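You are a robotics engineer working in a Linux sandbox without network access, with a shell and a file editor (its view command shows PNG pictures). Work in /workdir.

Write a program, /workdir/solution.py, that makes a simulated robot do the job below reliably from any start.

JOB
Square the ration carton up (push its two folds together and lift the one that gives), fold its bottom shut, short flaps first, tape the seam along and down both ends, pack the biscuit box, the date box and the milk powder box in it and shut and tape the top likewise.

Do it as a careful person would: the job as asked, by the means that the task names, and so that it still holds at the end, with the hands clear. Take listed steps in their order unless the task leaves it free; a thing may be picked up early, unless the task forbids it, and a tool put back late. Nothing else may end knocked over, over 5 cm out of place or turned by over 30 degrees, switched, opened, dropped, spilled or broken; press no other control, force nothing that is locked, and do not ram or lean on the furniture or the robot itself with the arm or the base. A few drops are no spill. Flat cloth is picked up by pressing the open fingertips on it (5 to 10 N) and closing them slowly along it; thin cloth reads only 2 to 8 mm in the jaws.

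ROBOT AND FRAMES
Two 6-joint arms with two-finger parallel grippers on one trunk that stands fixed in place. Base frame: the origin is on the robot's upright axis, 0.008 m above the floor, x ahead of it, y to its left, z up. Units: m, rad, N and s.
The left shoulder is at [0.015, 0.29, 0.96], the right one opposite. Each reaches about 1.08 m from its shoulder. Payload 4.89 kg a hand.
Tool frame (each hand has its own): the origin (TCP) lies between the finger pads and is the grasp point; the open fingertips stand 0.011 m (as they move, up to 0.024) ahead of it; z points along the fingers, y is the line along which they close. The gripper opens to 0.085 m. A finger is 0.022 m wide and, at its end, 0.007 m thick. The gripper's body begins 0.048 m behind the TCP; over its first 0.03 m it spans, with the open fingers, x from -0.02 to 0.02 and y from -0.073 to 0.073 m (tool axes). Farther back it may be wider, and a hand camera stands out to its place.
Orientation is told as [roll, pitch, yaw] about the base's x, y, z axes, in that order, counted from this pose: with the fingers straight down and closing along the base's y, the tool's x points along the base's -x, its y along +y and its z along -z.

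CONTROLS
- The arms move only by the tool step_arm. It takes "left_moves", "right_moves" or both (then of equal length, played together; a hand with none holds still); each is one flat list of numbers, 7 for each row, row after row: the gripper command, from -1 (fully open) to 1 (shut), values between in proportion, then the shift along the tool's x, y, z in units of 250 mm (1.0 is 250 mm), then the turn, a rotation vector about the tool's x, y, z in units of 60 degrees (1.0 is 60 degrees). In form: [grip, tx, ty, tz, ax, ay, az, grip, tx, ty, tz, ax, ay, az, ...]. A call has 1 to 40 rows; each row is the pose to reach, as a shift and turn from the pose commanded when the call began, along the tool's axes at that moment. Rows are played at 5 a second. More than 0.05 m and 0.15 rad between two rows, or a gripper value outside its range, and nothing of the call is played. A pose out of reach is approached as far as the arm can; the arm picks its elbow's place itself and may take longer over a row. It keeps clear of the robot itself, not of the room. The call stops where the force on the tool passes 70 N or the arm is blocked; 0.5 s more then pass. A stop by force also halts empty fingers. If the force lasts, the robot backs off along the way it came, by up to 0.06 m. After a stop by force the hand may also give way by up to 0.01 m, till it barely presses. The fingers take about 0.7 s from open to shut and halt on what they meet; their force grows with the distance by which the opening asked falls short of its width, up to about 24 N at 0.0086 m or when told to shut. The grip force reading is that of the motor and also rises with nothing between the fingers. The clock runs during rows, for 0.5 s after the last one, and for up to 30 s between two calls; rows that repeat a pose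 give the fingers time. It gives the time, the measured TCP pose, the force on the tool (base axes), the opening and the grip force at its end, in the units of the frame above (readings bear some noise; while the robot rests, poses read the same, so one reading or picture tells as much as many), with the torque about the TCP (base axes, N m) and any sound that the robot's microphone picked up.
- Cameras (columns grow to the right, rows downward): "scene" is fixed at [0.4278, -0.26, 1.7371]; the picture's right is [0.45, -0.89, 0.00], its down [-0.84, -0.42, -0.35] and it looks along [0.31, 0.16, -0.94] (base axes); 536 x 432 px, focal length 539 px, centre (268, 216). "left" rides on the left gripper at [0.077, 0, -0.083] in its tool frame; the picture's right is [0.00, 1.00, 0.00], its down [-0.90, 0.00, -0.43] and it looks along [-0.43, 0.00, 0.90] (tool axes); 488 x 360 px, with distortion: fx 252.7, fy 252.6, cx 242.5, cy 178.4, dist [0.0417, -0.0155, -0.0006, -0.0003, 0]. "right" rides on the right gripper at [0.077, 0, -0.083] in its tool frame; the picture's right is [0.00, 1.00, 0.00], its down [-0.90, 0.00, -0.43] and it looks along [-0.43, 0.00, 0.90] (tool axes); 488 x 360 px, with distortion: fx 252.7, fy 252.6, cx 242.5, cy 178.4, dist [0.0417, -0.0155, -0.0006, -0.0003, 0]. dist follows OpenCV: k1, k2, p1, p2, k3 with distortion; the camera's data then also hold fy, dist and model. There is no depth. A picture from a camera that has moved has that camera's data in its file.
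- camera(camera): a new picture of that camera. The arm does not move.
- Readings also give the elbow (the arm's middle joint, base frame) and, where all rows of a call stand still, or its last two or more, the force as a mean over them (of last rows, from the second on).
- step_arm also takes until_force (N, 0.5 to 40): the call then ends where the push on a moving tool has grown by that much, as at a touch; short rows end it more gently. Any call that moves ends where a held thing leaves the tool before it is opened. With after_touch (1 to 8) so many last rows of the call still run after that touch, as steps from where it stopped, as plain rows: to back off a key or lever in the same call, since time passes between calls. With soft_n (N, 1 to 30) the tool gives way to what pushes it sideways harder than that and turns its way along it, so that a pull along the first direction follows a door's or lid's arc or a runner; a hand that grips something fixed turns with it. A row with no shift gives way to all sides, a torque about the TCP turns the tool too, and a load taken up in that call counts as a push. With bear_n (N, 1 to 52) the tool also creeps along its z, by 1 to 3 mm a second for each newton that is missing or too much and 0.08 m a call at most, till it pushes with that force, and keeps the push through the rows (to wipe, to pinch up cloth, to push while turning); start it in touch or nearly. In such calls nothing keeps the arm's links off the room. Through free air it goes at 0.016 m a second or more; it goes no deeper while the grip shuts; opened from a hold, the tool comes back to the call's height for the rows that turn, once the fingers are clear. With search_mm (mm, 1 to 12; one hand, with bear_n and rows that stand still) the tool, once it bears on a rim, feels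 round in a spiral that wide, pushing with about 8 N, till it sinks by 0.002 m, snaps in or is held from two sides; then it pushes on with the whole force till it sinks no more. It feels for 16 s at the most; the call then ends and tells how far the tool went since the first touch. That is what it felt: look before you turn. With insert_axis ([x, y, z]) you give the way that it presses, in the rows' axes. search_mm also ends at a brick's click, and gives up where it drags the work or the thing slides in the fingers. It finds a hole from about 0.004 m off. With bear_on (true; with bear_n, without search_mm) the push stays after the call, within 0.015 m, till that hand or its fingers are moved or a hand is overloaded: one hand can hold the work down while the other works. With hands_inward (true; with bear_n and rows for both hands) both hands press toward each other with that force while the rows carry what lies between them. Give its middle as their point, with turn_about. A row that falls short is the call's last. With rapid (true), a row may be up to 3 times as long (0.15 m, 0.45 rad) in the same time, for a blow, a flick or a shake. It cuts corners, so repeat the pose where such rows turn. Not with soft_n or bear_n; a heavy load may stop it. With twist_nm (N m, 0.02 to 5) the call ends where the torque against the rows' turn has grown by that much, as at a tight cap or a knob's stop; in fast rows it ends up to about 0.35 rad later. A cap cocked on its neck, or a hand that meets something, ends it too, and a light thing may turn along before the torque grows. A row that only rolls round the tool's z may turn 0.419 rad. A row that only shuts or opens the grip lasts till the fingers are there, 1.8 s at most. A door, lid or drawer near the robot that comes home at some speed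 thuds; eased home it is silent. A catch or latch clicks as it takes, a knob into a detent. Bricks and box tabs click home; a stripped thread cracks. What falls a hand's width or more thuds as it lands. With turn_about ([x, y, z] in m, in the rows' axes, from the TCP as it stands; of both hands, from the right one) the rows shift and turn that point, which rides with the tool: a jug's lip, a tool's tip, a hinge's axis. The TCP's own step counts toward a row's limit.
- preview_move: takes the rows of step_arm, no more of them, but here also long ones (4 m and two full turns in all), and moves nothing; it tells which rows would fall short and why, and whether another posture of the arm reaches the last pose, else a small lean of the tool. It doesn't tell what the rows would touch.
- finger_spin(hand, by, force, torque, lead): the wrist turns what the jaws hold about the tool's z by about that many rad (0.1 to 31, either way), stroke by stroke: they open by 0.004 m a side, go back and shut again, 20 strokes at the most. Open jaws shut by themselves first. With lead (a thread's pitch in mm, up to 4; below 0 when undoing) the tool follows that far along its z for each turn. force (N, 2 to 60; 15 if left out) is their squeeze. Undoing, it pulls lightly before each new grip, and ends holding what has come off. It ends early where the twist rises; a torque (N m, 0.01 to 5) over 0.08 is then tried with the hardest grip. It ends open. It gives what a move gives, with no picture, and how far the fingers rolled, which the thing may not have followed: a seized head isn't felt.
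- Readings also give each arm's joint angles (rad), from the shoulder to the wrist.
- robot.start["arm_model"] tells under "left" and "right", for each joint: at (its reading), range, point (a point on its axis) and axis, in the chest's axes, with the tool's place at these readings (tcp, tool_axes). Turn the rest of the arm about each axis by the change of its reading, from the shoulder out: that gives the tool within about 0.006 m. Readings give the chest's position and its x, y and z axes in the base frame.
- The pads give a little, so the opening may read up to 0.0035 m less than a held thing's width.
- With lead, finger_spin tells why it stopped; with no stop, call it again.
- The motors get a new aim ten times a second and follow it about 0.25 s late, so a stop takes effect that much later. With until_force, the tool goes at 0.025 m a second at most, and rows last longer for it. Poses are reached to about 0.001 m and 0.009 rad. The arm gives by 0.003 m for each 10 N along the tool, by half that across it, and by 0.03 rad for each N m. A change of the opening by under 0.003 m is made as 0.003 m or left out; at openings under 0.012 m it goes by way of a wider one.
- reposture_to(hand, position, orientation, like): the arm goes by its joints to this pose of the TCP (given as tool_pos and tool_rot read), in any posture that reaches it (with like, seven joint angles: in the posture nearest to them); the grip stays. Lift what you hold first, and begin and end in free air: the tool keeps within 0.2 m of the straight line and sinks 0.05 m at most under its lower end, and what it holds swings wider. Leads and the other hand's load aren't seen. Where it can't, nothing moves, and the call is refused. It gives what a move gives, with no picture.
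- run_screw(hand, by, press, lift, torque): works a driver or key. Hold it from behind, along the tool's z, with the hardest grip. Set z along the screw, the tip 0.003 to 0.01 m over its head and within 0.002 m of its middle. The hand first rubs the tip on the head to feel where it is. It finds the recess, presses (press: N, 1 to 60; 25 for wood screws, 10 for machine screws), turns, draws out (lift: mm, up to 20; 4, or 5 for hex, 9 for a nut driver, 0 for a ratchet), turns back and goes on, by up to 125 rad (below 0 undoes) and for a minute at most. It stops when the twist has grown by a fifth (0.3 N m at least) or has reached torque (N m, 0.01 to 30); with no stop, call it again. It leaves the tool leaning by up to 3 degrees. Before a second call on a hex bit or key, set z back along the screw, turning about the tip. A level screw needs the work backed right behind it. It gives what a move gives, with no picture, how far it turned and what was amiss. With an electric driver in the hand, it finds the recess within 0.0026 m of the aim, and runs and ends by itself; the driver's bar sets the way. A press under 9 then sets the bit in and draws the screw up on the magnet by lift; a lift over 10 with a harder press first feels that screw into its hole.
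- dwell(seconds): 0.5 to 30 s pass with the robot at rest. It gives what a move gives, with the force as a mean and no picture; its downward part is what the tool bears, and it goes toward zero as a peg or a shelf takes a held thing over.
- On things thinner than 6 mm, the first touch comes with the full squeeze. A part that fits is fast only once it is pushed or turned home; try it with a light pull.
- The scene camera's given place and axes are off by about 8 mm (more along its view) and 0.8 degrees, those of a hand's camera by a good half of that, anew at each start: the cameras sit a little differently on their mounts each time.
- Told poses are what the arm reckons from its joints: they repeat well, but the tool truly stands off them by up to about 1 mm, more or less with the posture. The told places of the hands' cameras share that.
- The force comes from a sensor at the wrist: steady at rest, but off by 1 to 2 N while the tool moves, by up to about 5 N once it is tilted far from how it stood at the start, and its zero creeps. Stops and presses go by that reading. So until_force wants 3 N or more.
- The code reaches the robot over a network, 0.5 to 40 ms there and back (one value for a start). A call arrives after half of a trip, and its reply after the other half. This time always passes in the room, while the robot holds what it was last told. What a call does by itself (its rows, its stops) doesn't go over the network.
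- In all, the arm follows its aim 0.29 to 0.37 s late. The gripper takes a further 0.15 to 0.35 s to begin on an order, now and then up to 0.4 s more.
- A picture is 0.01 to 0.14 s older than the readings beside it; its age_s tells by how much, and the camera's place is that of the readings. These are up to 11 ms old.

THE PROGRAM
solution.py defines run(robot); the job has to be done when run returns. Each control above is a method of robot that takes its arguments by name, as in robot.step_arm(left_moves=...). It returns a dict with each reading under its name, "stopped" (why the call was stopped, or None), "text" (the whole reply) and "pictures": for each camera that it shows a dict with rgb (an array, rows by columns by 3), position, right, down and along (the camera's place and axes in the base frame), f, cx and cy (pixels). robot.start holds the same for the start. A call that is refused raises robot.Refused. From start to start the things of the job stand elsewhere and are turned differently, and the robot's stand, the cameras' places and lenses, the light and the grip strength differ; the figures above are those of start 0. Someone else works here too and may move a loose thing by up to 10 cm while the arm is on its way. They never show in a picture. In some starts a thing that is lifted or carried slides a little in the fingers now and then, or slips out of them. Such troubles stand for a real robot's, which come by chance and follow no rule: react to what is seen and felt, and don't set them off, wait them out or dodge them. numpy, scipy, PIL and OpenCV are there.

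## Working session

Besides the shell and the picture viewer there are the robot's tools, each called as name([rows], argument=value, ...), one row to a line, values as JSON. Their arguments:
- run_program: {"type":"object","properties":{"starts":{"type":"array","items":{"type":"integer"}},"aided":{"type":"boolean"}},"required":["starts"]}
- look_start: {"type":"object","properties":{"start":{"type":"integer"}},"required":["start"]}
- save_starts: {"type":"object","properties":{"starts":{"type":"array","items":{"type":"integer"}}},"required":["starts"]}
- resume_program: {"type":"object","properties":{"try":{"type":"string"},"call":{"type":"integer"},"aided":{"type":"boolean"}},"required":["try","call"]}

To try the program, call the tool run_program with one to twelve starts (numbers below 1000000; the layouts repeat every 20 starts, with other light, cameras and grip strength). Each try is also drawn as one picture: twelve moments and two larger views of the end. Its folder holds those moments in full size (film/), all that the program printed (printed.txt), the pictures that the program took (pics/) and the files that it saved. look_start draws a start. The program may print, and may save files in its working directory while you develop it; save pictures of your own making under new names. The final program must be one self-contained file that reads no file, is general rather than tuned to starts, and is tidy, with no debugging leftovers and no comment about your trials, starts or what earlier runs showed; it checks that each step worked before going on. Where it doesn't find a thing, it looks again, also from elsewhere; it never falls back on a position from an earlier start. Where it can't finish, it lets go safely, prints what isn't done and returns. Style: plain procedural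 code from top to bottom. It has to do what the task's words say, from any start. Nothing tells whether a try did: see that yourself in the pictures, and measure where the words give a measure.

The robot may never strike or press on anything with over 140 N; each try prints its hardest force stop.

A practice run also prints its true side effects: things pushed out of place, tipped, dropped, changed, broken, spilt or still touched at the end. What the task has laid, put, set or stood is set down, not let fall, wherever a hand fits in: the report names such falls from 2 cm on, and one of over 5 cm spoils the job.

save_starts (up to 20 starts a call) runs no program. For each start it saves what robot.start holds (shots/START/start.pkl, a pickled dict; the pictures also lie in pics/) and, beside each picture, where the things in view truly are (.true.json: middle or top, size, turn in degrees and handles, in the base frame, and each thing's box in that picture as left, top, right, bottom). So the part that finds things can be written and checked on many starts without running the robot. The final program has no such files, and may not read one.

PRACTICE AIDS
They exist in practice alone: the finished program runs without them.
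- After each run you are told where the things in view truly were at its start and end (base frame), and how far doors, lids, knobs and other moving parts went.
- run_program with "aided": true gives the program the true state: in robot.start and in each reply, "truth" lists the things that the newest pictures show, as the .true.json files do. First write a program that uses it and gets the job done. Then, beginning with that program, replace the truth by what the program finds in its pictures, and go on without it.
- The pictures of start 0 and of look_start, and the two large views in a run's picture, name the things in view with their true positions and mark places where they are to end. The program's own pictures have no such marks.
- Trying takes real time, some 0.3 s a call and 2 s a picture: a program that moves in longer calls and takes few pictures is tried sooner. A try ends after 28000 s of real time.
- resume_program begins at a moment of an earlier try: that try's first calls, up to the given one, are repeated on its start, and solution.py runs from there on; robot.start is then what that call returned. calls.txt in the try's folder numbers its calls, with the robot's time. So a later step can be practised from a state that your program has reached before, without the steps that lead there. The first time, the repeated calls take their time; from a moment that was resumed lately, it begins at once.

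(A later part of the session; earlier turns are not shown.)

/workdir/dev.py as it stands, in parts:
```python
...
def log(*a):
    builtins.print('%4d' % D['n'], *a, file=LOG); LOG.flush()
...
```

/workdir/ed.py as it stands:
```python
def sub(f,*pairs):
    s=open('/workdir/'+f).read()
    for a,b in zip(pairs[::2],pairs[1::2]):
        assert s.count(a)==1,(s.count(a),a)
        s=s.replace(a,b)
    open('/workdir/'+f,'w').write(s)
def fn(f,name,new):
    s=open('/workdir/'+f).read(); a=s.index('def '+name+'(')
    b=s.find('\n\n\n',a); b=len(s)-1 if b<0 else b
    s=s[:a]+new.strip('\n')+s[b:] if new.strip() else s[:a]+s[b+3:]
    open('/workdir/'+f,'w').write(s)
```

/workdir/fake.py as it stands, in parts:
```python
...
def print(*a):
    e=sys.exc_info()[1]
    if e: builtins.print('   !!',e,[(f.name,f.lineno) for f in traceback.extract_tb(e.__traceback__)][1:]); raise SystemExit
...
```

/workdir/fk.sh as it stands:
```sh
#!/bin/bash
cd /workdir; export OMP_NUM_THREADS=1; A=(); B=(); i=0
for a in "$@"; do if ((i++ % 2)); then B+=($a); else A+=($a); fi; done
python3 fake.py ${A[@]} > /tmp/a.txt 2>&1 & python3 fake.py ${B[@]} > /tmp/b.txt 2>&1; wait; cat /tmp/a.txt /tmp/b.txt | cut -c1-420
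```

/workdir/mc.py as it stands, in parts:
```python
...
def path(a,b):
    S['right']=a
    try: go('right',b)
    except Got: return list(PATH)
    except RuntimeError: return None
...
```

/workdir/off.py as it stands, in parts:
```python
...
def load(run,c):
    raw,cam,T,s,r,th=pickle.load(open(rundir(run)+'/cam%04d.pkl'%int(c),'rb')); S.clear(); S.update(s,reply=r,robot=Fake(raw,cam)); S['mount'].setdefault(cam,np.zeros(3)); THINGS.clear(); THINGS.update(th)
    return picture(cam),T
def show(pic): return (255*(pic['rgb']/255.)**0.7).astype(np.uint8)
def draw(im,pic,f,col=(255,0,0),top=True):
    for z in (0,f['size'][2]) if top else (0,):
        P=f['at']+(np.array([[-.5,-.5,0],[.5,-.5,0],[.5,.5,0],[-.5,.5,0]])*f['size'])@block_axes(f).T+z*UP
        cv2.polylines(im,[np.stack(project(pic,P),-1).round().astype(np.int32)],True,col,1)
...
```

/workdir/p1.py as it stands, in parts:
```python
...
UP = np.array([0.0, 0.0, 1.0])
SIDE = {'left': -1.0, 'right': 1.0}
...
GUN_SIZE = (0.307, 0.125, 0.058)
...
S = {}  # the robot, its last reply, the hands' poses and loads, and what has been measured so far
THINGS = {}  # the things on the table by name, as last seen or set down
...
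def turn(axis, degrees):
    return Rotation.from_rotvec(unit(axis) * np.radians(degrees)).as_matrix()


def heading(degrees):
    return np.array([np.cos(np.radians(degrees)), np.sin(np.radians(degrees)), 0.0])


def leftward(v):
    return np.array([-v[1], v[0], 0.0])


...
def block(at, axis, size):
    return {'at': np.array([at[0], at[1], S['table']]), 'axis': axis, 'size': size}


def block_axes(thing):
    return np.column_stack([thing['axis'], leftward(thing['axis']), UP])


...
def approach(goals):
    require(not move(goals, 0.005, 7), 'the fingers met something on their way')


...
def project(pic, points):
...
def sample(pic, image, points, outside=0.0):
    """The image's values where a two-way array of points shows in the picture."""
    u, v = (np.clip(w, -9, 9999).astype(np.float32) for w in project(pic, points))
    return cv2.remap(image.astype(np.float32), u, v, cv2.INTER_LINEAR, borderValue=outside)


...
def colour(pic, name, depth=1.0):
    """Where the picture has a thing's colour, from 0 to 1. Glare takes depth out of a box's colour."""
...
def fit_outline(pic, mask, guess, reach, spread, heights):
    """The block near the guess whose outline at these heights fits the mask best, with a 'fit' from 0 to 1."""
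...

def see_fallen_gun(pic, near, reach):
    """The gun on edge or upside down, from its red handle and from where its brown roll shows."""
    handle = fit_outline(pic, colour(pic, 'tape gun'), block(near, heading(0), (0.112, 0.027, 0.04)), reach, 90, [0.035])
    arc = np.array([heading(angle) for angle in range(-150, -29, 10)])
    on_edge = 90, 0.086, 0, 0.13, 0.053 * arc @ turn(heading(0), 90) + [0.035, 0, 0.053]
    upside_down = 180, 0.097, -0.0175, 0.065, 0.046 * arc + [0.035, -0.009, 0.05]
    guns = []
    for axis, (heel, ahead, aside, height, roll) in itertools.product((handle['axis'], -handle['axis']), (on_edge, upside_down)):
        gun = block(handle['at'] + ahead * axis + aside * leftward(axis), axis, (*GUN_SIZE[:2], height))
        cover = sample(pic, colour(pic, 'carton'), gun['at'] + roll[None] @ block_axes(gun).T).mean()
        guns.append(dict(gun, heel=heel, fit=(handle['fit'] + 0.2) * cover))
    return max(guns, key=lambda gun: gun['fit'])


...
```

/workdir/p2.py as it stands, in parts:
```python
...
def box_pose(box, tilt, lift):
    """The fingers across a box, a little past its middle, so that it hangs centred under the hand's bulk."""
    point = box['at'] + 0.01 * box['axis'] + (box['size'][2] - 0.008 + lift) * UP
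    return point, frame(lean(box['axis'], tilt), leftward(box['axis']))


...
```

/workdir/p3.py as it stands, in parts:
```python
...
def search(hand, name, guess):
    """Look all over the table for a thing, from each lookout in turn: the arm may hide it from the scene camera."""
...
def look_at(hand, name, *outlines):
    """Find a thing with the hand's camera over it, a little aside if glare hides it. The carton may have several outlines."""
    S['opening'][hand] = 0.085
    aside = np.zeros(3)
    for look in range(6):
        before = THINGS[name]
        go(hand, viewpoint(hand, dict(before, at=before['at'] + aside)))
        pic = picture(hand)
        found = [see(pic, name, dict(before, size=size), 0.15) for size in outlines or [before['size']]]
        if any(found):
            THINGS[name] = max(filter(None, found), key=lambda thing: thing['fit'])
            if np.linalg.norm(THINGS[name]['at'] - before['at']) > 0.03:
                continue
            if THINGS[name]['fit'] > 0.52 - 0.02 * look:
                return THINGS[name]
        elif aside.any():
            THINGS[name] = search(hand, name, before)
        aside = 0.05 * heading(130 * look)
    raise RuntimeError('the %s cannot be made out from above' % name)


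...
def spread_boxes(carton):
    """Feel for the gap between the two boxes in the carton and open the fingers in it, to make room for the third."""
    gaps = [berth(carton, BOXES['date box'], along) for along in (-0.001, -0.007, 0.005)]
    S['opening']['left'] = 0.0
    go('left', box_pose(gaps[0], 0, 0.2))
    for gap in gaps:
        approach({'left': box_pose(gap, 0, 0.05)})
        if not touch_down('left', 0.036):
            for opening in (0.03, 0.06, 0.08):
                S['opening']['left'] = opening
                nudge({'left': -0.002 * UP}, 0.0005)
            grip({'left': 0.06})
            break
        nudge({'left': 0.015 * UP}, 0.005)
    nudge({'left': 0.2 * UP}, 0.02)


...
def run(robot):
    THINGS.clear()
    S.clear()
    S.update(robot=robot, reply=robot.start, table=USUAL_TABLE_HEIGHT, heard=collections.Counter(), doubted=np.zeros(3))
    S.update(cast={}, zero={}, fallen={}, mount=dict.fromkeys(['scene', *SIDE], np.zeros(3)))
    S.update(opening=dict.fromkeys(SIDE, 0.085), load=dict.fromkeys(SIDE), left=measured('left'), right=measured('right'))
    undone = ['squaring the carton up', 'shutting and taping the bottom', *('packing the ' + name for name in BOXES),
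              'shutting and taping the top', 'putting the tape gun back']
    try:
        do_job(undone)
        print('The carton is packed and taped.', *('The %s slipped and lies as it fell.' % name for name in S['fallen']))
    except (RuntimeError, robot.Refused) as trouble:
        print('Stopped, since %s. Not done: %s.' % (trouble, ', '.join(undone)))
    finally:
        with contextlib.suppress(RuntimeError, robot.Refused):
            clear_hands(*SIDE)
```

View /workdir/v/a.png

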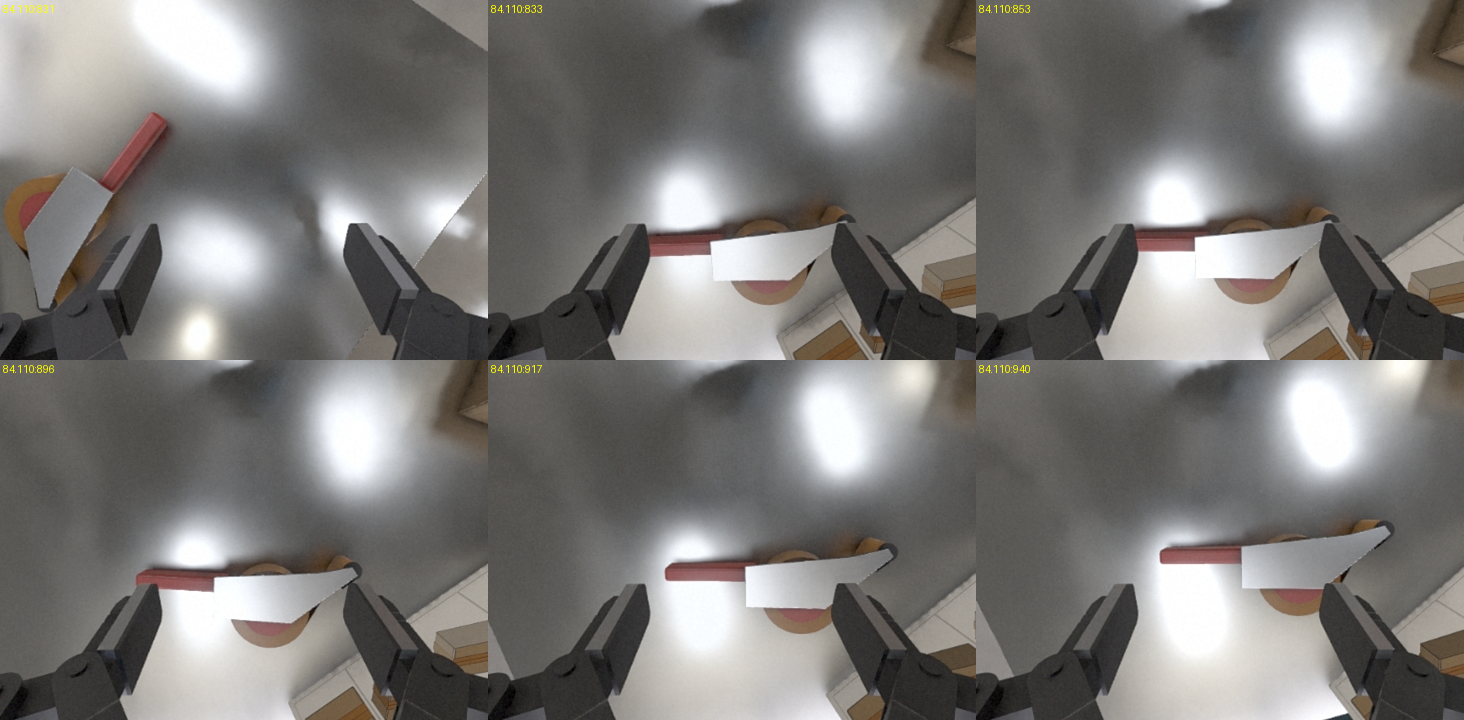

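```bash
cd /workdir && cat > e.py <<'E'
from ed import *
sub('p3.py', "    for gap in gaps:\n        approach({'left': box_pose(gap, 0, 0.05)})", "    for gap in 2 * gaps:  # a touch on a box's edge shoves the box aside, so each spot is worth a second try\n        approach({'left': box_pose(gap, 0, 0.05)})")
E
python3 e.py; cat > t47.py <<'E'
from off import *
ims = []
for c in sys.argv[1:]:
    pic, _ = load(*c.split(':')); g = THINGS['tape gun']; im = show(pic)
    handle = fit_outline(pic, colour(pic, 'tape gun'), block(g['at'], heading(0), (0.112, 0.027, 0.04)), 0.25, 90, [0.035])
    f = see_fallen_gun(pic, g['at'], 0.25)
    print(c, 'handle %.2f' % handle['fit'], handle['at'], 'gun', f['heel'], '%.2f' % f['fit'], f['at'], 'eye', pic['position'])
    arc = np.array([heading(angle) for angle in range(-150, -29, 10)])
    m = (np.dstack([colour(pic, 'tape gun'), colour(pic, 'carton'), 0 * pic['light']]) * 200).astype(np.uint8)
    for axis in (handle['axis'], -handle['axis']):
        gun = block(handle['at'] + 0.097 * axis - 0.0175 * leftward(axis), axis, GUN_SIZE)
        for u, v in zip(*project(pic, gun['at'] + (0.046 * arc + [0.035, -0.009, 0.05]) @ block_axes(gun).T)):
            for i in (im, m): cv2.circle(i, (int(u), int(v)), 1, (0, 0, 255), -1)
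    draw(im, pic, dict(handle, at=handle['at'] + 0.035 * UP), top=False)
    ims += [im, m]
Image.fromarray(np.vstack([np.hstack(ims[i::2]) for i in (0, 1)])).save('v/a.png')
E
python3 t47.py 84.110:833 84.110:898 84.110:919; cat x_gun.py x_drop.py x_dg.py | head -60
```

```text
84.110:833 handle 0.63 [ 0.917 -0.45   0.741] gun 180 0.23 [ 0.932 -0.352  0.741] eye [ 0.773 -0.387  1.121]
84.110:898 handle 0.74 [ 0.87  -0.483  0.741] gun 180 0.29 [ 0.893 -0.387  0.741] eye [ 0.776 -0.397  1.121]
84.110:919 handle 0.73 [ 0.856 -0.487  0.741] gun 180 0.23 [ 0.882 -0.392  0.741] eye [ 0.765 -0.399  1.121]
_play = play; G = np.random.default_rng(SEED := 1); LEFT = [4]
def play(paths, until_force=None):
    name = S['load']['right']; st = [f.name for f in traceback.extract_stack()]
    if st[-3:-1] != ['tape_seam', 'go'] or 'right' not in paths: return _play(paths, until_force)
    if not LEFT[0]: log('RECOVERED all'); D['i'] = 99; raise KeyboardInterrupt
    LEFT[0] -= 1; P = paths['right']; i = int(G.integers(len(P) - 4, len(P)))
    _play({'right': P[:i + 1]})
    log('DROP', i, len(P), S['right'][0])
    S['load']['right'] = None; S['fallen'][name] = 0; S['opening']['right'] = 0.03
    _play({'right': [P[i]] * 2 + P[i:i + 3]}); grip({'right': 0.085})
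    raise RuntimeError('dropped')
_run2 = run
def run(robot):
    try: _run2(robot)
    except KeyboardInterrupt: pass
_play = play
def play(paths, until_force=None):
    if 'drop' not in D or list(paths) != ['right']: return _play(paths, until_force)
    g = D.pop('drop'); P = paths['right']
    def over(p):
        c = on_held_gun(GUN_MIDDLE * [1, 1, 0], p, S['hold']); c[2] = S['table']
        return distance(c, S['table top']) < -0.1 and min(distance(c, t) for t in obstacles()) > 0.14
    ok = [i for i, p in enumerate(P) if over(p)] or [int(np.argmin([p[0][2] for p in P]))]
    i = g.choice(ok); _play({'right': P[:i + 1]})
    log('DROP', i, len(P), S['right'][0], 'up in gun', (S['right'][1] @ S['hold'][1].T)[2])
    S['load']['right'] = None; S['opening']['right'] = g.choice([0.023, 0.026, 0.04])
    _play({'right': P[i:i + 3] + [P[min(i + 2, len(P) - 1)]] * 3}); grip({'right': 0.085})
    raise RuntimeError('dropped')
def ends():
    g = np.random.default_rng(SEED); c = THINGS['carton']
    for k in range(COUNT):
        def out():
            fetch_gun()
            if k % 2 == 0: D['drop'] = g
            try:
                go('right', tape_pose(c, -0.149, 0.05, -26))
                move({'right': tape_pose(c, -0.149, 0.06, -5)}); move({'right': tape_pose(c, 0.159, 0.06, 20)})
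                D['drop'] = g; set_gun_down()
            except RuntimeError as e:
                D.pop('drop', None); log('   ', e)
        clear_hands(*SIDE)
        _attempt(SIDE, out)
        clear_hands(*SIDE)
        _attempt(SIDE, put_gun_back, 0.04)
        log('RECOVERED', k)
SEED, COUNT = 3, 10
def tape_seam():
    for d in ([0.07, 0, 0], [0, 0.06, 0]):
        g = find_gun(); drag('right', 'tape gun', lambda m: (m['at'] - g['at']) @ unit(d) > 0.8 * np.linalg.norm(d) - 0.001)
    find_gun()
```

View /workdir/v/a.png

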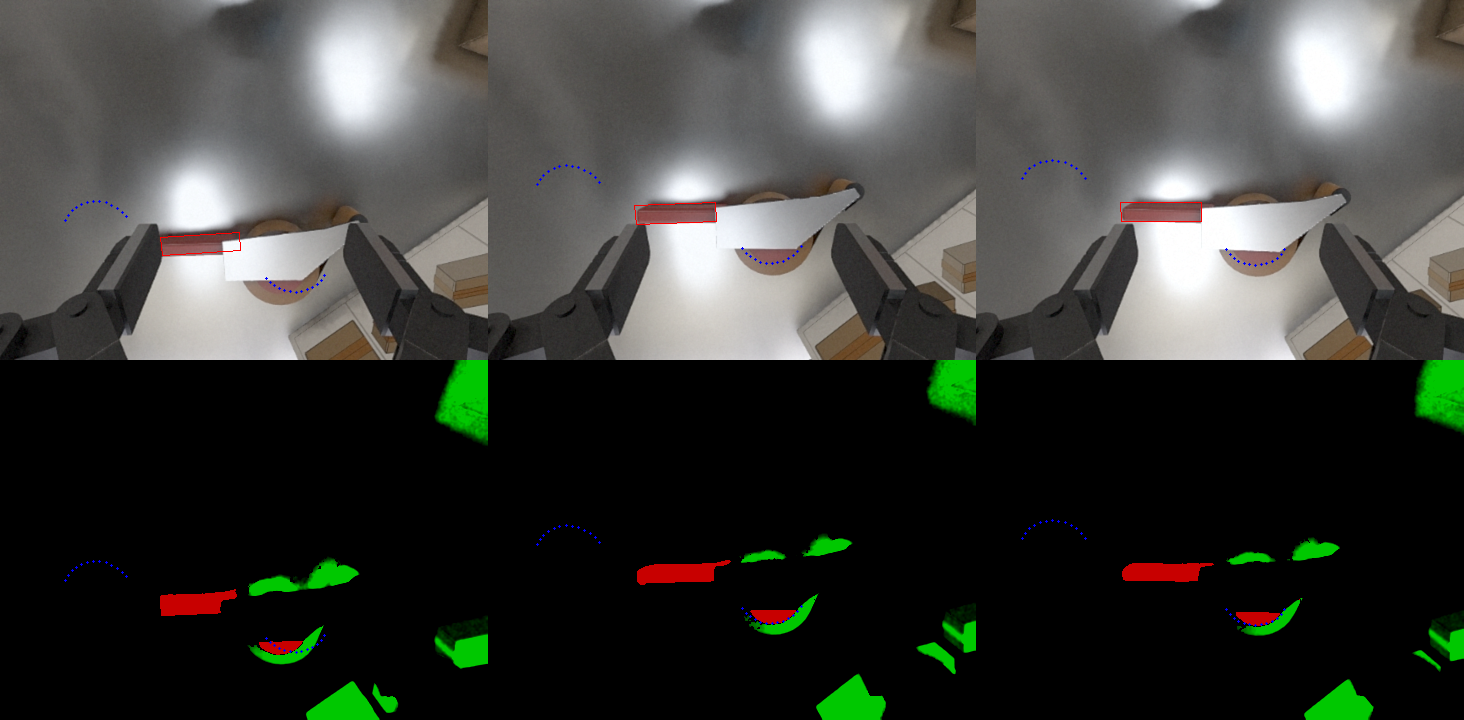

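```bash
cd /workdir && cat > t48.py <<'E'
from off import *
import os
arc = np.array([heading(angle) for angle in range(-150, -29, 10)])
for d in sorted(glob.glob('runs/0[5-9]*')):
    if not os.path.exists(d + '/log.txt'): continue
    for l in open(d + '/log.txt'):
        m = re.match(r'\s*(\d+) see tape gun \[\s*(\S+)\s+(\S+?)\s*\] heel180', l)
        if not m or not os.path.exists(d + '/cam%04d.pkl' % int(m.group(1))): continue
        run = '%d.%s' % (int(d[5:8]), d[14:])
        try: pic, _ = load(run, m.group(1))
        except Exception as e: continue
        at = np.array([float(m.group(2)), float(m.group(3)), S['table']])
        handle = fit_outline(pic, colour(pic, 'tape gun'), block(at, heading(0), (0.112, 0.027, 0.04)), 0.15, 90, [0.035])
        axis = handle['axis'] * np.sign(handle['axis'] @ (at - handle['at']))
        gun = block(handle['at'] + 0.097 * axis - 0.0175 * leftward(axis), axis, GUN_SIZE); mask = colour(pic, 'carton')
        cov = [sample(pic, mask, gun['at'] + (0.046 * arc + [0.035, -0.009 - s, 0.05])[None] @ block_axes(gun).T).mean() for s in np.arange(-0.006, 0.0151, 0.003)]
        print(run, m.group(1), pic['camera'], '%.2f' % handle['fit'], (np.array(cov) * 10).round().astype(int), ((pic['position'] - gun['at']) @ block_axes(gun)).round(2))
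E
python3 t48.py | tail -70
```

```text
66.56 277 right 0.79 [10 10 10 10 10  4  1  0] [ 0.01 -0.    0.38]
69.49 268 right 0.78 [10 10 10 10 10  5  1  1] [-0.    0.    0.38]
69.49 505 scene 0.56 [10 10 10 10 10 10 10 10] [-0.01  0.05  1.01]
69.49 612 right 0.76 [10 10 10 10  7  3  1  1] [-0.08 -0.01  0.37]
69.49 614 right 0.76 [10 10 10 10 10  7  2  1] [ 0.   -0.    0.38]
69.49 616 right 0.73 [10 10 10 10 10  5  2  0] [-0.    0.    0.38]
69.49 627 right 0.69 [10 10 10 10 10 10  5  2] [-0.06  0.04  0.38]
69.49 629 right 0.76 [10 10 10 10 10  9  3  1] [0.   0.   0.38]
69.49 631 right 0.76 [10 10 10 10 10 10  3  1] [-0.    0.    0.38]
69.49 697 right 0.80 [10 10 10 10 10  5  2  1] [-0.04 -0.02  0.37]
69.49 700 right 0.81 [10 10 10 10 10  7  3  2] [-0.    0.    0.38]
69.49 702 right 0.81 [10 10 10 10 10  8  3  2] [-0.    0.    0.38]
69.49 766 scene 0.61 [8 9 8 4 3 1 0 0] [ 0.46 -0.01  1.01]
69.49 768 right 0.63 [3 5 5 4 5 4 2 1] [0.04 0.   0.38]
69.49 770 right 0.61 [ 3 10 10 10 10 10  8  3] [-0.03  0.04  0.38]
69.49 772 right 0.62 [ 9  9 10 10 10  5  2  1] [-0.    0.01  0.38]
69.49 853 right 0.70 [10 10 10 10 10  8  2  1] [0.01 0.01 0.37]
69.49 856 right 0.75 [10 10 10 10  9  3  1  0] [-0.    0.    0.38]
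69.49 1145 right 0.17 [ 9 10 10 10 10 10 10 10] [-0.15 -0.08  0.55]
69.49 1160 right 0.17 [0 0 0 0 0 0 0 0] [0.06 0.11 0.55]
69.49 1175 right 0.17 [ 9  9 10 10 10  9 10 10] [-0.15 -0.08  0.55]
69.49 1198 right 0.17 [0 0 0 0 0 0 0 0] [-0.07  0.2   0.38]
69.49 1212 right 0.17 [ 9 10 10 10 10 10 10 10] [-0.12 -0.08  0.55]
69.49 1246 right 0.17 [10 10 10 10 10 10 10 10] [-0.1  -0.08  0.55]
69.49 1261 right 0.17 [0 0 0 0 0 0 0 0] [0.08 0.11 0.55]
69.49 1283 right 0.17 [0 0 0 0 0 0 0 0] [0.01 0.2  0.38]
69.49 1297 right 0.17 [ 9 10 10  9 10 10 10 10] [-0.22 -0.08  0.55]
69.49 1320 right 0.17 [10 10 10 10 10 10 10 10] [ 0.02 -0.17  0.38]
75.64 262 right 0.50 [ 7  9 10 10 10  9  5  3] [-0.2   0.36  0.55]
75.64 270 right 0.49 [ 7  9 10 10 10 10  7  3] [-0.2   0.35  0.55]
75.64 273 right 0.53 [ 4  9 10 10 10 10  5  2] [-0.04  0.03  0.38]
75.64 345 right 0.39 [2 6 7 6 5 4 3 2] [0.07 0.14 0.55]
75.64 348 right 0.47 [5 5 6 3 0 0 0 0] [0.04 0.01 0.38]
75.64 350 right 0.48 [ 3 10 10 10 10 10  7  2] [-0.03  0.04  0.38]
75.64 474 right 0.46 [0 0 0 0 0 0 1 3] [-0.12  0.38  0.55]
75.64 485 right 0.55 [8 9 9 8 5 3 2 1] [-0.02  0.18  0.55]
75.64 488 right 0.54 [ 6 10 10 10 10  9  3  1] [-0.05  0.03  0.38]
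76.65 326 right 0.63 [2 4 6 9 9 8 6 4] [0.22 0.21 0.54]
76.65 329 right 0.71 [8 9 9 8 5 2 1 0] [ 0.04 -0.02  0.38]
79.83 347 right 0.48 [8 7 5 5 5 4 2 1] [-0.14  0.19  0.37]
79.83 349 right 0.75 [10 10 10 10  8  2  1  0] [0.01 0.   0.38]
79.83 351 right 0.73 [10 10 10 10 10  4  1  0] [ 0.01 -0.    0.38]
83.103 713 right 0.59 [3 4 5 6 7 8 8 6] [-0.07  0.16  0.37]
83.103 715 right 0.75 [10 10 10 10 10  6  1  0] [0.01 0.01 0.38]
83.103 717 right 0.78 [10 10 10 10 10  3  1  0] [-0.    0.    0.38]
83.108 736 right 0.77 [10 10 10 10 10  8  3  1] [ 0.01 -0.    0.37]
83.108 738 right 0.76 [10 10 10 10 10  6  2  1] [ 0.   -0.    0.38]
84.110 831 right 0.59 [ 9 10 10 10 10 10  8  4] [-0.21  0.12  0.37]
84.110 896 right 0.60 [4 4 4 4 4 4 3 2] [-0.02  0.13  0.38]
84.110 912 right 0.39 [5 9 9 8 7 5 2 0] [0.25 0.32 0.54]
84.110 917 right 0.73 [ 0  1  7  9 10 10 10  8] [-0.06  0.11  0.38]
84.110 921 right 0.76 [0 1 4 6 6 6 6 4] [-0.02  0.11  0.38]
84.110 935 right 0.40 [ 9 10 10 10  9  3  1  0] [0.24 0.32 0.54]
84.110 940 right 0.74 [2 8 8 8 8 8 8 2] [-0.07  0.09  0.38]
85.123 806 right 0.73 [6 8 8 8 8 3 1 0] [-0.03 -0.01  0.37]
85.123 808 right 0.62 [ 7 10 10 10  9  6  4  3] [0.05 0.02 0.38]
85.123 810 right 0.72 [10 10 10 10 10  8  2  0] [-0.   -0.    0.38]
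85.123 823 right 0.67 [ 9 10 10 10 10 10  4  1] [-0.   -0.    0.38]
85.123 825 right 0.71 [ 7 10 10 10 10 10  6  2] [-0.   -0.    0.38]
85.132 438 scene 0.29 [ 3  7 10 10 10  8  4  2] [0.36 0.16 1.  ]
85.132 439 right 0.59 [0 1 4 6 6 6 5 3] [-0.01  0.19  0.55]
85.132 441 right 0.76 [4 6 6 5 5 4 2 1] [0.04 0.03 0.38]
85.132 443 right 0.80 [10 10 10 10 10 10  4  1] [-0.05  0.01  0.38]
85.132 445 right 0.80 [10 10 10 10 10  7  2  0] [-0.   -0.    0.38]
85.136 784 right 0.70 [ 3  8 10 10 10 10 10  9] [0.01 0.11 0.37]
85.136 786 right 0.68 [10 10 10 10 10  5  1  0] [0.   0.   0.38]
85.136 788 right 0.56 [10 10 10 10 10  6  2  0] [0.   0.   0.38]
85.93 676 right 0.54 [5 7 8 7 6 5 3 2] [0.17 0.12 0.54]
85.93 679 right 0.67 [ 9 10 10 10 10  9  4  1] [0.04 0.09 0.54]
85.93 681 right 0.54 [9 9 9 9 7 4 3 2] [ 0.05 -0.02  0.38]
```

```bash
cd /workdir && cat > t49.py <<'E'
from off import *
import os
old = see_fallen_gun
src = open('p1.py').read(); a = src.index('def see_fallen_gun'); b = src.index('\n\n\n', a)
exec(src[a:b].replace("sample(pic, colour(pic, 'carton'),", "sample(pic, cv2.dilate(colour(pic, 'carton'), np.ones((7, 7))),"))
n = 0
for d in sorted(glob.glob('runs/0[6-9]*')):
    if not os.path.exists(d + '/log.txt'): continue
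    for l in open(d + '/log.txt'):
        m = re.match(r'\s*(\d+) see tape gun (\[\s*(\S+)\s+(\S+?)\s*\] heel(180|90)|None)', l)
        if not m or int(m.group(1)) < 100 or not os.path.exists(d + '/cam%04d.pkl' % int(m.group(1))): continue
        run = '%d.%s' % (int(d[5:8]), d[14:])
        if run == '69.49' and int(m.group(1)) > 1000: continue
        try: pic, _ = load(run, m.group(1))
        except Exception as e: continue
        at = np.array([float(m.group(3)), float(m.group(4)), S['table']]) if m.group(3) else THINGS['tape gun']['at']
        f, g = old(pic, at, 0.2), see_fallen_gun(pic, at, 0.2); n += 1
        if max(f['fit'], g['fit']) > 0.35 and (f['heel'] != g['heel'] or f['axis'] @ g['axis'] < 0.9 or (f['fit'] < 0.5) != (g['fit'] < 0.5) or f['fit'] < 0.35):
            print(run, m.group(1), pic['camera'], m.group(5), f['heel'], '%.2f' % f['fit'], '->', g['heel'], '%.2f' % g['fit'], g['at'][:2], flush=True)
print(n)
E
timeout 570 python3 t49.py | tail -70
```

```text
69.49 505 scene 180 180 0.76 -> 90 0.76 [ 0.565 -0.194]
69.49 514 right 90 90 0.70 -> 90 0.70 [ 0.568 -0.192]
76.65 279 scene 90 90 0.35 -> 90 0.51 [0.773 0.052]
79.84 102 right None 90 0.44 -> 90 0.80 [ 0.461 -0.552]
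80.84 120 right None 90 0.36 -> 90 0.67 [ 0.456 -0.552]
80.84 172 right None 90 0.44 -> 90 0.77 [ 0.46  -0.552]
83.103 713 right 180 180 0.38 -> 180 0.58 [ 0.785 -0.454]
83.99 612 right None 90 0.26 -> 180 0.42 [ 0.678 -0.519]
84.110 833 right None 180 0.23 -> 180 0.46 [ 0.932 -0.352]
84.110 835 scene None 180 0.19 -> 180 0.63 [ 0.926 -0.368]
84.110 838 scene None 180 0.14 -> 180 0.55 [ 0.923 -0.368]
84.110 841 scene None 180 0.03 -> 180 0.45 [ 0.921 -0.369]
84.110 847 scene None 180 0.01 -> 180 0.38 [ 0.916 -0.37 ]
84.110 853 right None 180 0.23 -> 180 0.38 [ 0.919 -0.352]
84.110 855 right None 180 0.24 -> 180 0.46 [ 0.917 -0.355]
84.110 857 scene None 180 0.16 -> 180 0.56 [ 0.911 -0.372]
84.110 860 scene None 180 0.14 -> 180 0.60 [ 0.91  -0.373]
84.110 861 right None 180 0.06 -> 180 0.52 [ 0.919 -0.38 ]
84.110 863 scene None 180 0.14 -> 180 0.47 [ 0.907 -0.374]
84.110 869 scene None 90 0.00 -> 180 0.35 [ 0.903 -0.375]
84.110 875 right None 180 0.29 -> 180 0.49 [ 0.905 -0.365]
84.110 877 right None 180 0.31 -> 180 0.53 [ 0.905 -0.366]
84.110 879 scene None 180 0.02 -> 180 0.40 [ 0.896 -0.377]
84.110 882 scene None 180 0.12 -> 180 0.51 [ 0.897 -0.377]
84.110 883 right None 180 0.16 -> 180 0.56 [ 0.904 -0.384]
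84.110 885 scene None 180 0.01 -> 180 0.38 [ 0.893 -0.378]
84.110 889 right None 180 0.33 -> 180 0.46 [ 0.904 -0.385]
84.110 891 scene None 180 0.03 -> 180 0.55 [ 0.89  -0.379]
84.110 896 right 180 180 0.31 -> 180 0.55 [ 0.894 -0.371]
84.110 898 right None 180 0.29 -> 180 0.75 [ 0.893 -0.387]
84.110 900 right None 180 0.25 -> 180 0.35 [ 0.893 -0.389]
84.110 902 scene None 180 0.05 -> 180 0.59 [ 0.885 -0.381]
84.110 905 scene None 180 0.12 -> 180 0.58 [ 0.883 -0.381]
84.110 906 right None 180 0.20 -> 180 0.61 [ 0.891 -0.388]
84.110 908 scene None 180 0.00 -> 180 0.36 [ 0.879 -0.381]
84.110 914 scene None 180 0.06 -> 180 0.49 [ 0.876 -0.382]
84.110 919 right None 180 0.23 -> 180 0.61 [ 0.882 -0.392]
84.110 921 right 180 180 0.34 -> 180 0.66 [ 0.882 -0.391]
84.110 923 right None 180 0.19 -> 180 0.38 [ 0.88  -0.392]
84.110 925 scene None 180 0.12 -> 180 0.42 [ 0.871 -0.383]
84.110 928 scene None 180 0.02 -> 180 0.50 [ 0.869 -0.384]
84.110 929 right None 180 0.28 -> 180 0.62 [ 0.876 -0.391]
84.110 931 scene None 90 0.00 -> 180 0.40 [ 0.866 -0.384]
84.110 932 right None 180 0.03 -> 180 0.40 [ 0.866 -0.384]
84.110 937 scene None 180 0.08 -> 180 0.41 [ 0.864 -0.385]
85.123 804 right None 180 0.33 -> 180 0.37 [ 0.723 -0.544]
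85.132 439 right 180 180 0.31 -> 180 0.54 [ 0.528 -0.529]
85.93 675 scene None 90 0.48 -> 90 0.52 [ 0.495 -0.564]
85.93 678 scene None 90 0.47 -> 90 0.53 [ 0.496 -0.564]
257
```

```bash
cd /workdir && cat > e.py <<'E'
from ed import *
fn('p1.py', 'see_fallen_gun', '''
def see_fallen_gun(pic, near, reach):
    """The gun on edge or upside down, from its red handle and from where its brown roll shows."""
    handle = fit_outline(pic, colour(pic, 'tape gun'), block(near, heading(0), (0.112, 0.027, 0.04)), reach, 90, [0.035])
    arc = np.array([heading(angle) for angle in range(-150, -29, 10)])
    on_edge = [(90, 0.086, 0, 0.13, 0.053 * arc @ turn(heading(0), 90) + [0.035, 0, 0.053])]
    upside_down = [(180, 0.097, -0.0175, 0.065, 0.046 * arc + [0.035, out, 0.05]) for out in (-0.002, -0.009, -0.016)]
    guns = []
    for axis, (heel, ahead, aside, height, roll) in itertools.product((handle['axis'], -handle['axis']), on_edge + upside_down):
        gun = block(handle['at'] + ahead * axis + aside * leftward(axis), axis, (*GUN_SIZE[:2], height))
        cover = sample(pic, colour(pic, 'carton'), gun['at'] + roll[None] @ block_axes(gun).T).mean()
        guns.append(dict(gun, heel=heel, fit=(handle['fit'] + 0.2) * cover))
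    return max(guns, key=lambda gun: gun['fit'])
''')
E
python3 e.py; python3 - <<'E'
s=open('/workdir/t49.py').read()
a=s.index("old = see"); b=s.index("n = 0")
s=s[:a]+"new = see_fallen_gun\nsrc = open('p1.bak7').read(); a = src.index('def see_fallen_gun'); b = src.index('\\n\\n\\n', a)\nexec(src[a:b]); old, see_fallen_gun = see_fallen_gun, new\n"+s[b:]
open('/workdir/t49.py','w').write(s)
E
timeout 570 python3 t49.py | tail -70
```

```text
79.83 347 right 180 180 0.37 -> 180 0.58 [ 0.705 -0.765]
83.103 713 right 180 180 0.38 -> 180 0.56 [ 0.785 -0.454]
83.99 612 right None 90 0.26 -> 180 0.47 [ 0.678 -0.519]
84.110 835 scene None 180 0.19 -> 180 0.39 [ 0.926 -0.368]
84.110 898 right None 180 0.29 -> 180 0.72 [ 0.893 -0.387]
84.110 919 right None 180 0.23 -> 180 0.62 [ 0.882 -0.392]
84.110 921 right 180 180 0.34 -> 180 0.60 [ 0.882 -0.391]
84.110 929 right None 180 0.28 -> 180 0.50 [ 0.876 -0.391]
85.132 439 right 180 180 0.31 -> 180 0.50 [ 0.528 -0.529]
257
```

```bash
cd /workdir && cat > e.py <<'E'
from ed import *
sub('p3.py', "        aside = 0.05 * heading(130 * look)\n", "        aside = S['aside'] = turn(UP, 130) @ S['aside']\n",
    "    S.update(cast={}, zero={}, fallen={}, mount=dict.fromkeys(['scene', *SIDE], np.zeros(3)))",
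    "    S.update(cast={}, zero={}, fallen={}, mount=dict.fromkeys(['scene', *SIDE], np.zeros(3)), aside=0.05 * heading(-130))")
E
python3 e.py; cat p1.py p2.py p3.py > solution.py; awk 'length > 130 {print FILENAME": "FNR": "length}' solution.py; python3 - <<'E'
import re,ast
s=open('/workdir/solution.py').read(); t=ast.parse(s)
names=[n.name for n in ast.walk(t) if isinstance(n,ast.FunctionDef)]+[x.id for n in t.body if isinstance(n,ast.Assign) for x in ast.walk(n.targets[0]) if isinstance(x,ast.Name)]
print([n for n in names if len(re.findall(r'\b'+n+r'\b',s))<2])
print(sorted(set(re.findall(r"S\['([^']+)'\]",s))))
print([l.strip() for l in s.split('\n') if re.search(r'\b(trial|start \d|debug|TODO|run \d|truth|open\(|pickle)',l)])
print(len(s.split('\n')))
E
python3 -m pyflakes solution.py 2>&1 | head; ./fk.sh 0 7
```

```text
[]
['aside', 'carton', 'cast', 'date box', 'doubted', 'fallen', 'gun grasp', 'gun place', 'heard', 'hold', 'hold error', 'leaflet', 'left', 'load', 'mount', 'opening', 'reply', 'right', 'robot', 'site', 'squaring site', 'table', 'table top', 'tape gun', 'tilt', 'tube', 'zero', 'zones']
[]
1714
python3.13: No module named pyflakes
0 {s: [ 0.69 -0.09] -78 m0.025, c: [0.53 0.03] 160 m0.026, parks: 3, gun: [(0, 48, 0)@0.00, (0, 48, 0)@0.00]} t=1161 cpu=17
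7 {s: [ 0.5  -0.14] -93 m0.028, c: [0.53 0.03] 160 m0.026, parks: 2, gun: [(0, 20, 0)@0.00, (0, 48, 0)@0.14, (0, 48, 0)@0.11, (0, 20, 0)@0.11]} t=1122 cpu=37 
      stand (-0.005, 'do_job:1684/put_gun_back:1314/set_gun_down:1294')
```

```bash
cd /workdir && for i in 1 2 3; do cp p$i.py p$i.bak8; done; cat p1.py p2.py p3.py > solution.py; python3 -m py_compile solution.py; tail -22 solution.py
```

```text
    attempt(SIDE, shut_flaps)
    attempt(['right'], tape_seam)
    undone.remove('shutting and taping the top')
    attempt(SIDE, put_gun_back, 0.04)


def run(robot):
    THINGS.clear()
    S.clear()
    S.update(robot=robot, reply=robot.start, table=USUAL_TABLE_HEIGHT, heard=collections.Counter(), doubted=np.zeros(3))
    S.update(cast={}, zero={}, fallen={}, mount=dict.fromkeys(['scene', *SIDE], np.zeros(3)), aside=0.05 * heading(-130))
    S.update(opening=dict.fromkeys(SIDE, 0.085), load=dict.fromkeys(SIDE), left=measured('left'), right=measured('right'))
    undone = ['squaring the carton up', 'shutting and taping the bottom', *('packing the ' + name for name in BOXES),
              'shutting and taping the top', 'putting the tape gun back']
    try:
        do_job(undone)
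        print('The carton is packed and taped.', *('The %s slipped and lies as it fell.' % name for name in S['fallen']))
    except (RuntimeError, robot.Refused) as trouble:
        print('Stopped, since %s. Not done: %s.' % (trouble, ', '.join(undone)))
    finally:
        with contextlib.suppress(RuntimeError, robot.Refused):
            clear_hands(*SIDE)
```

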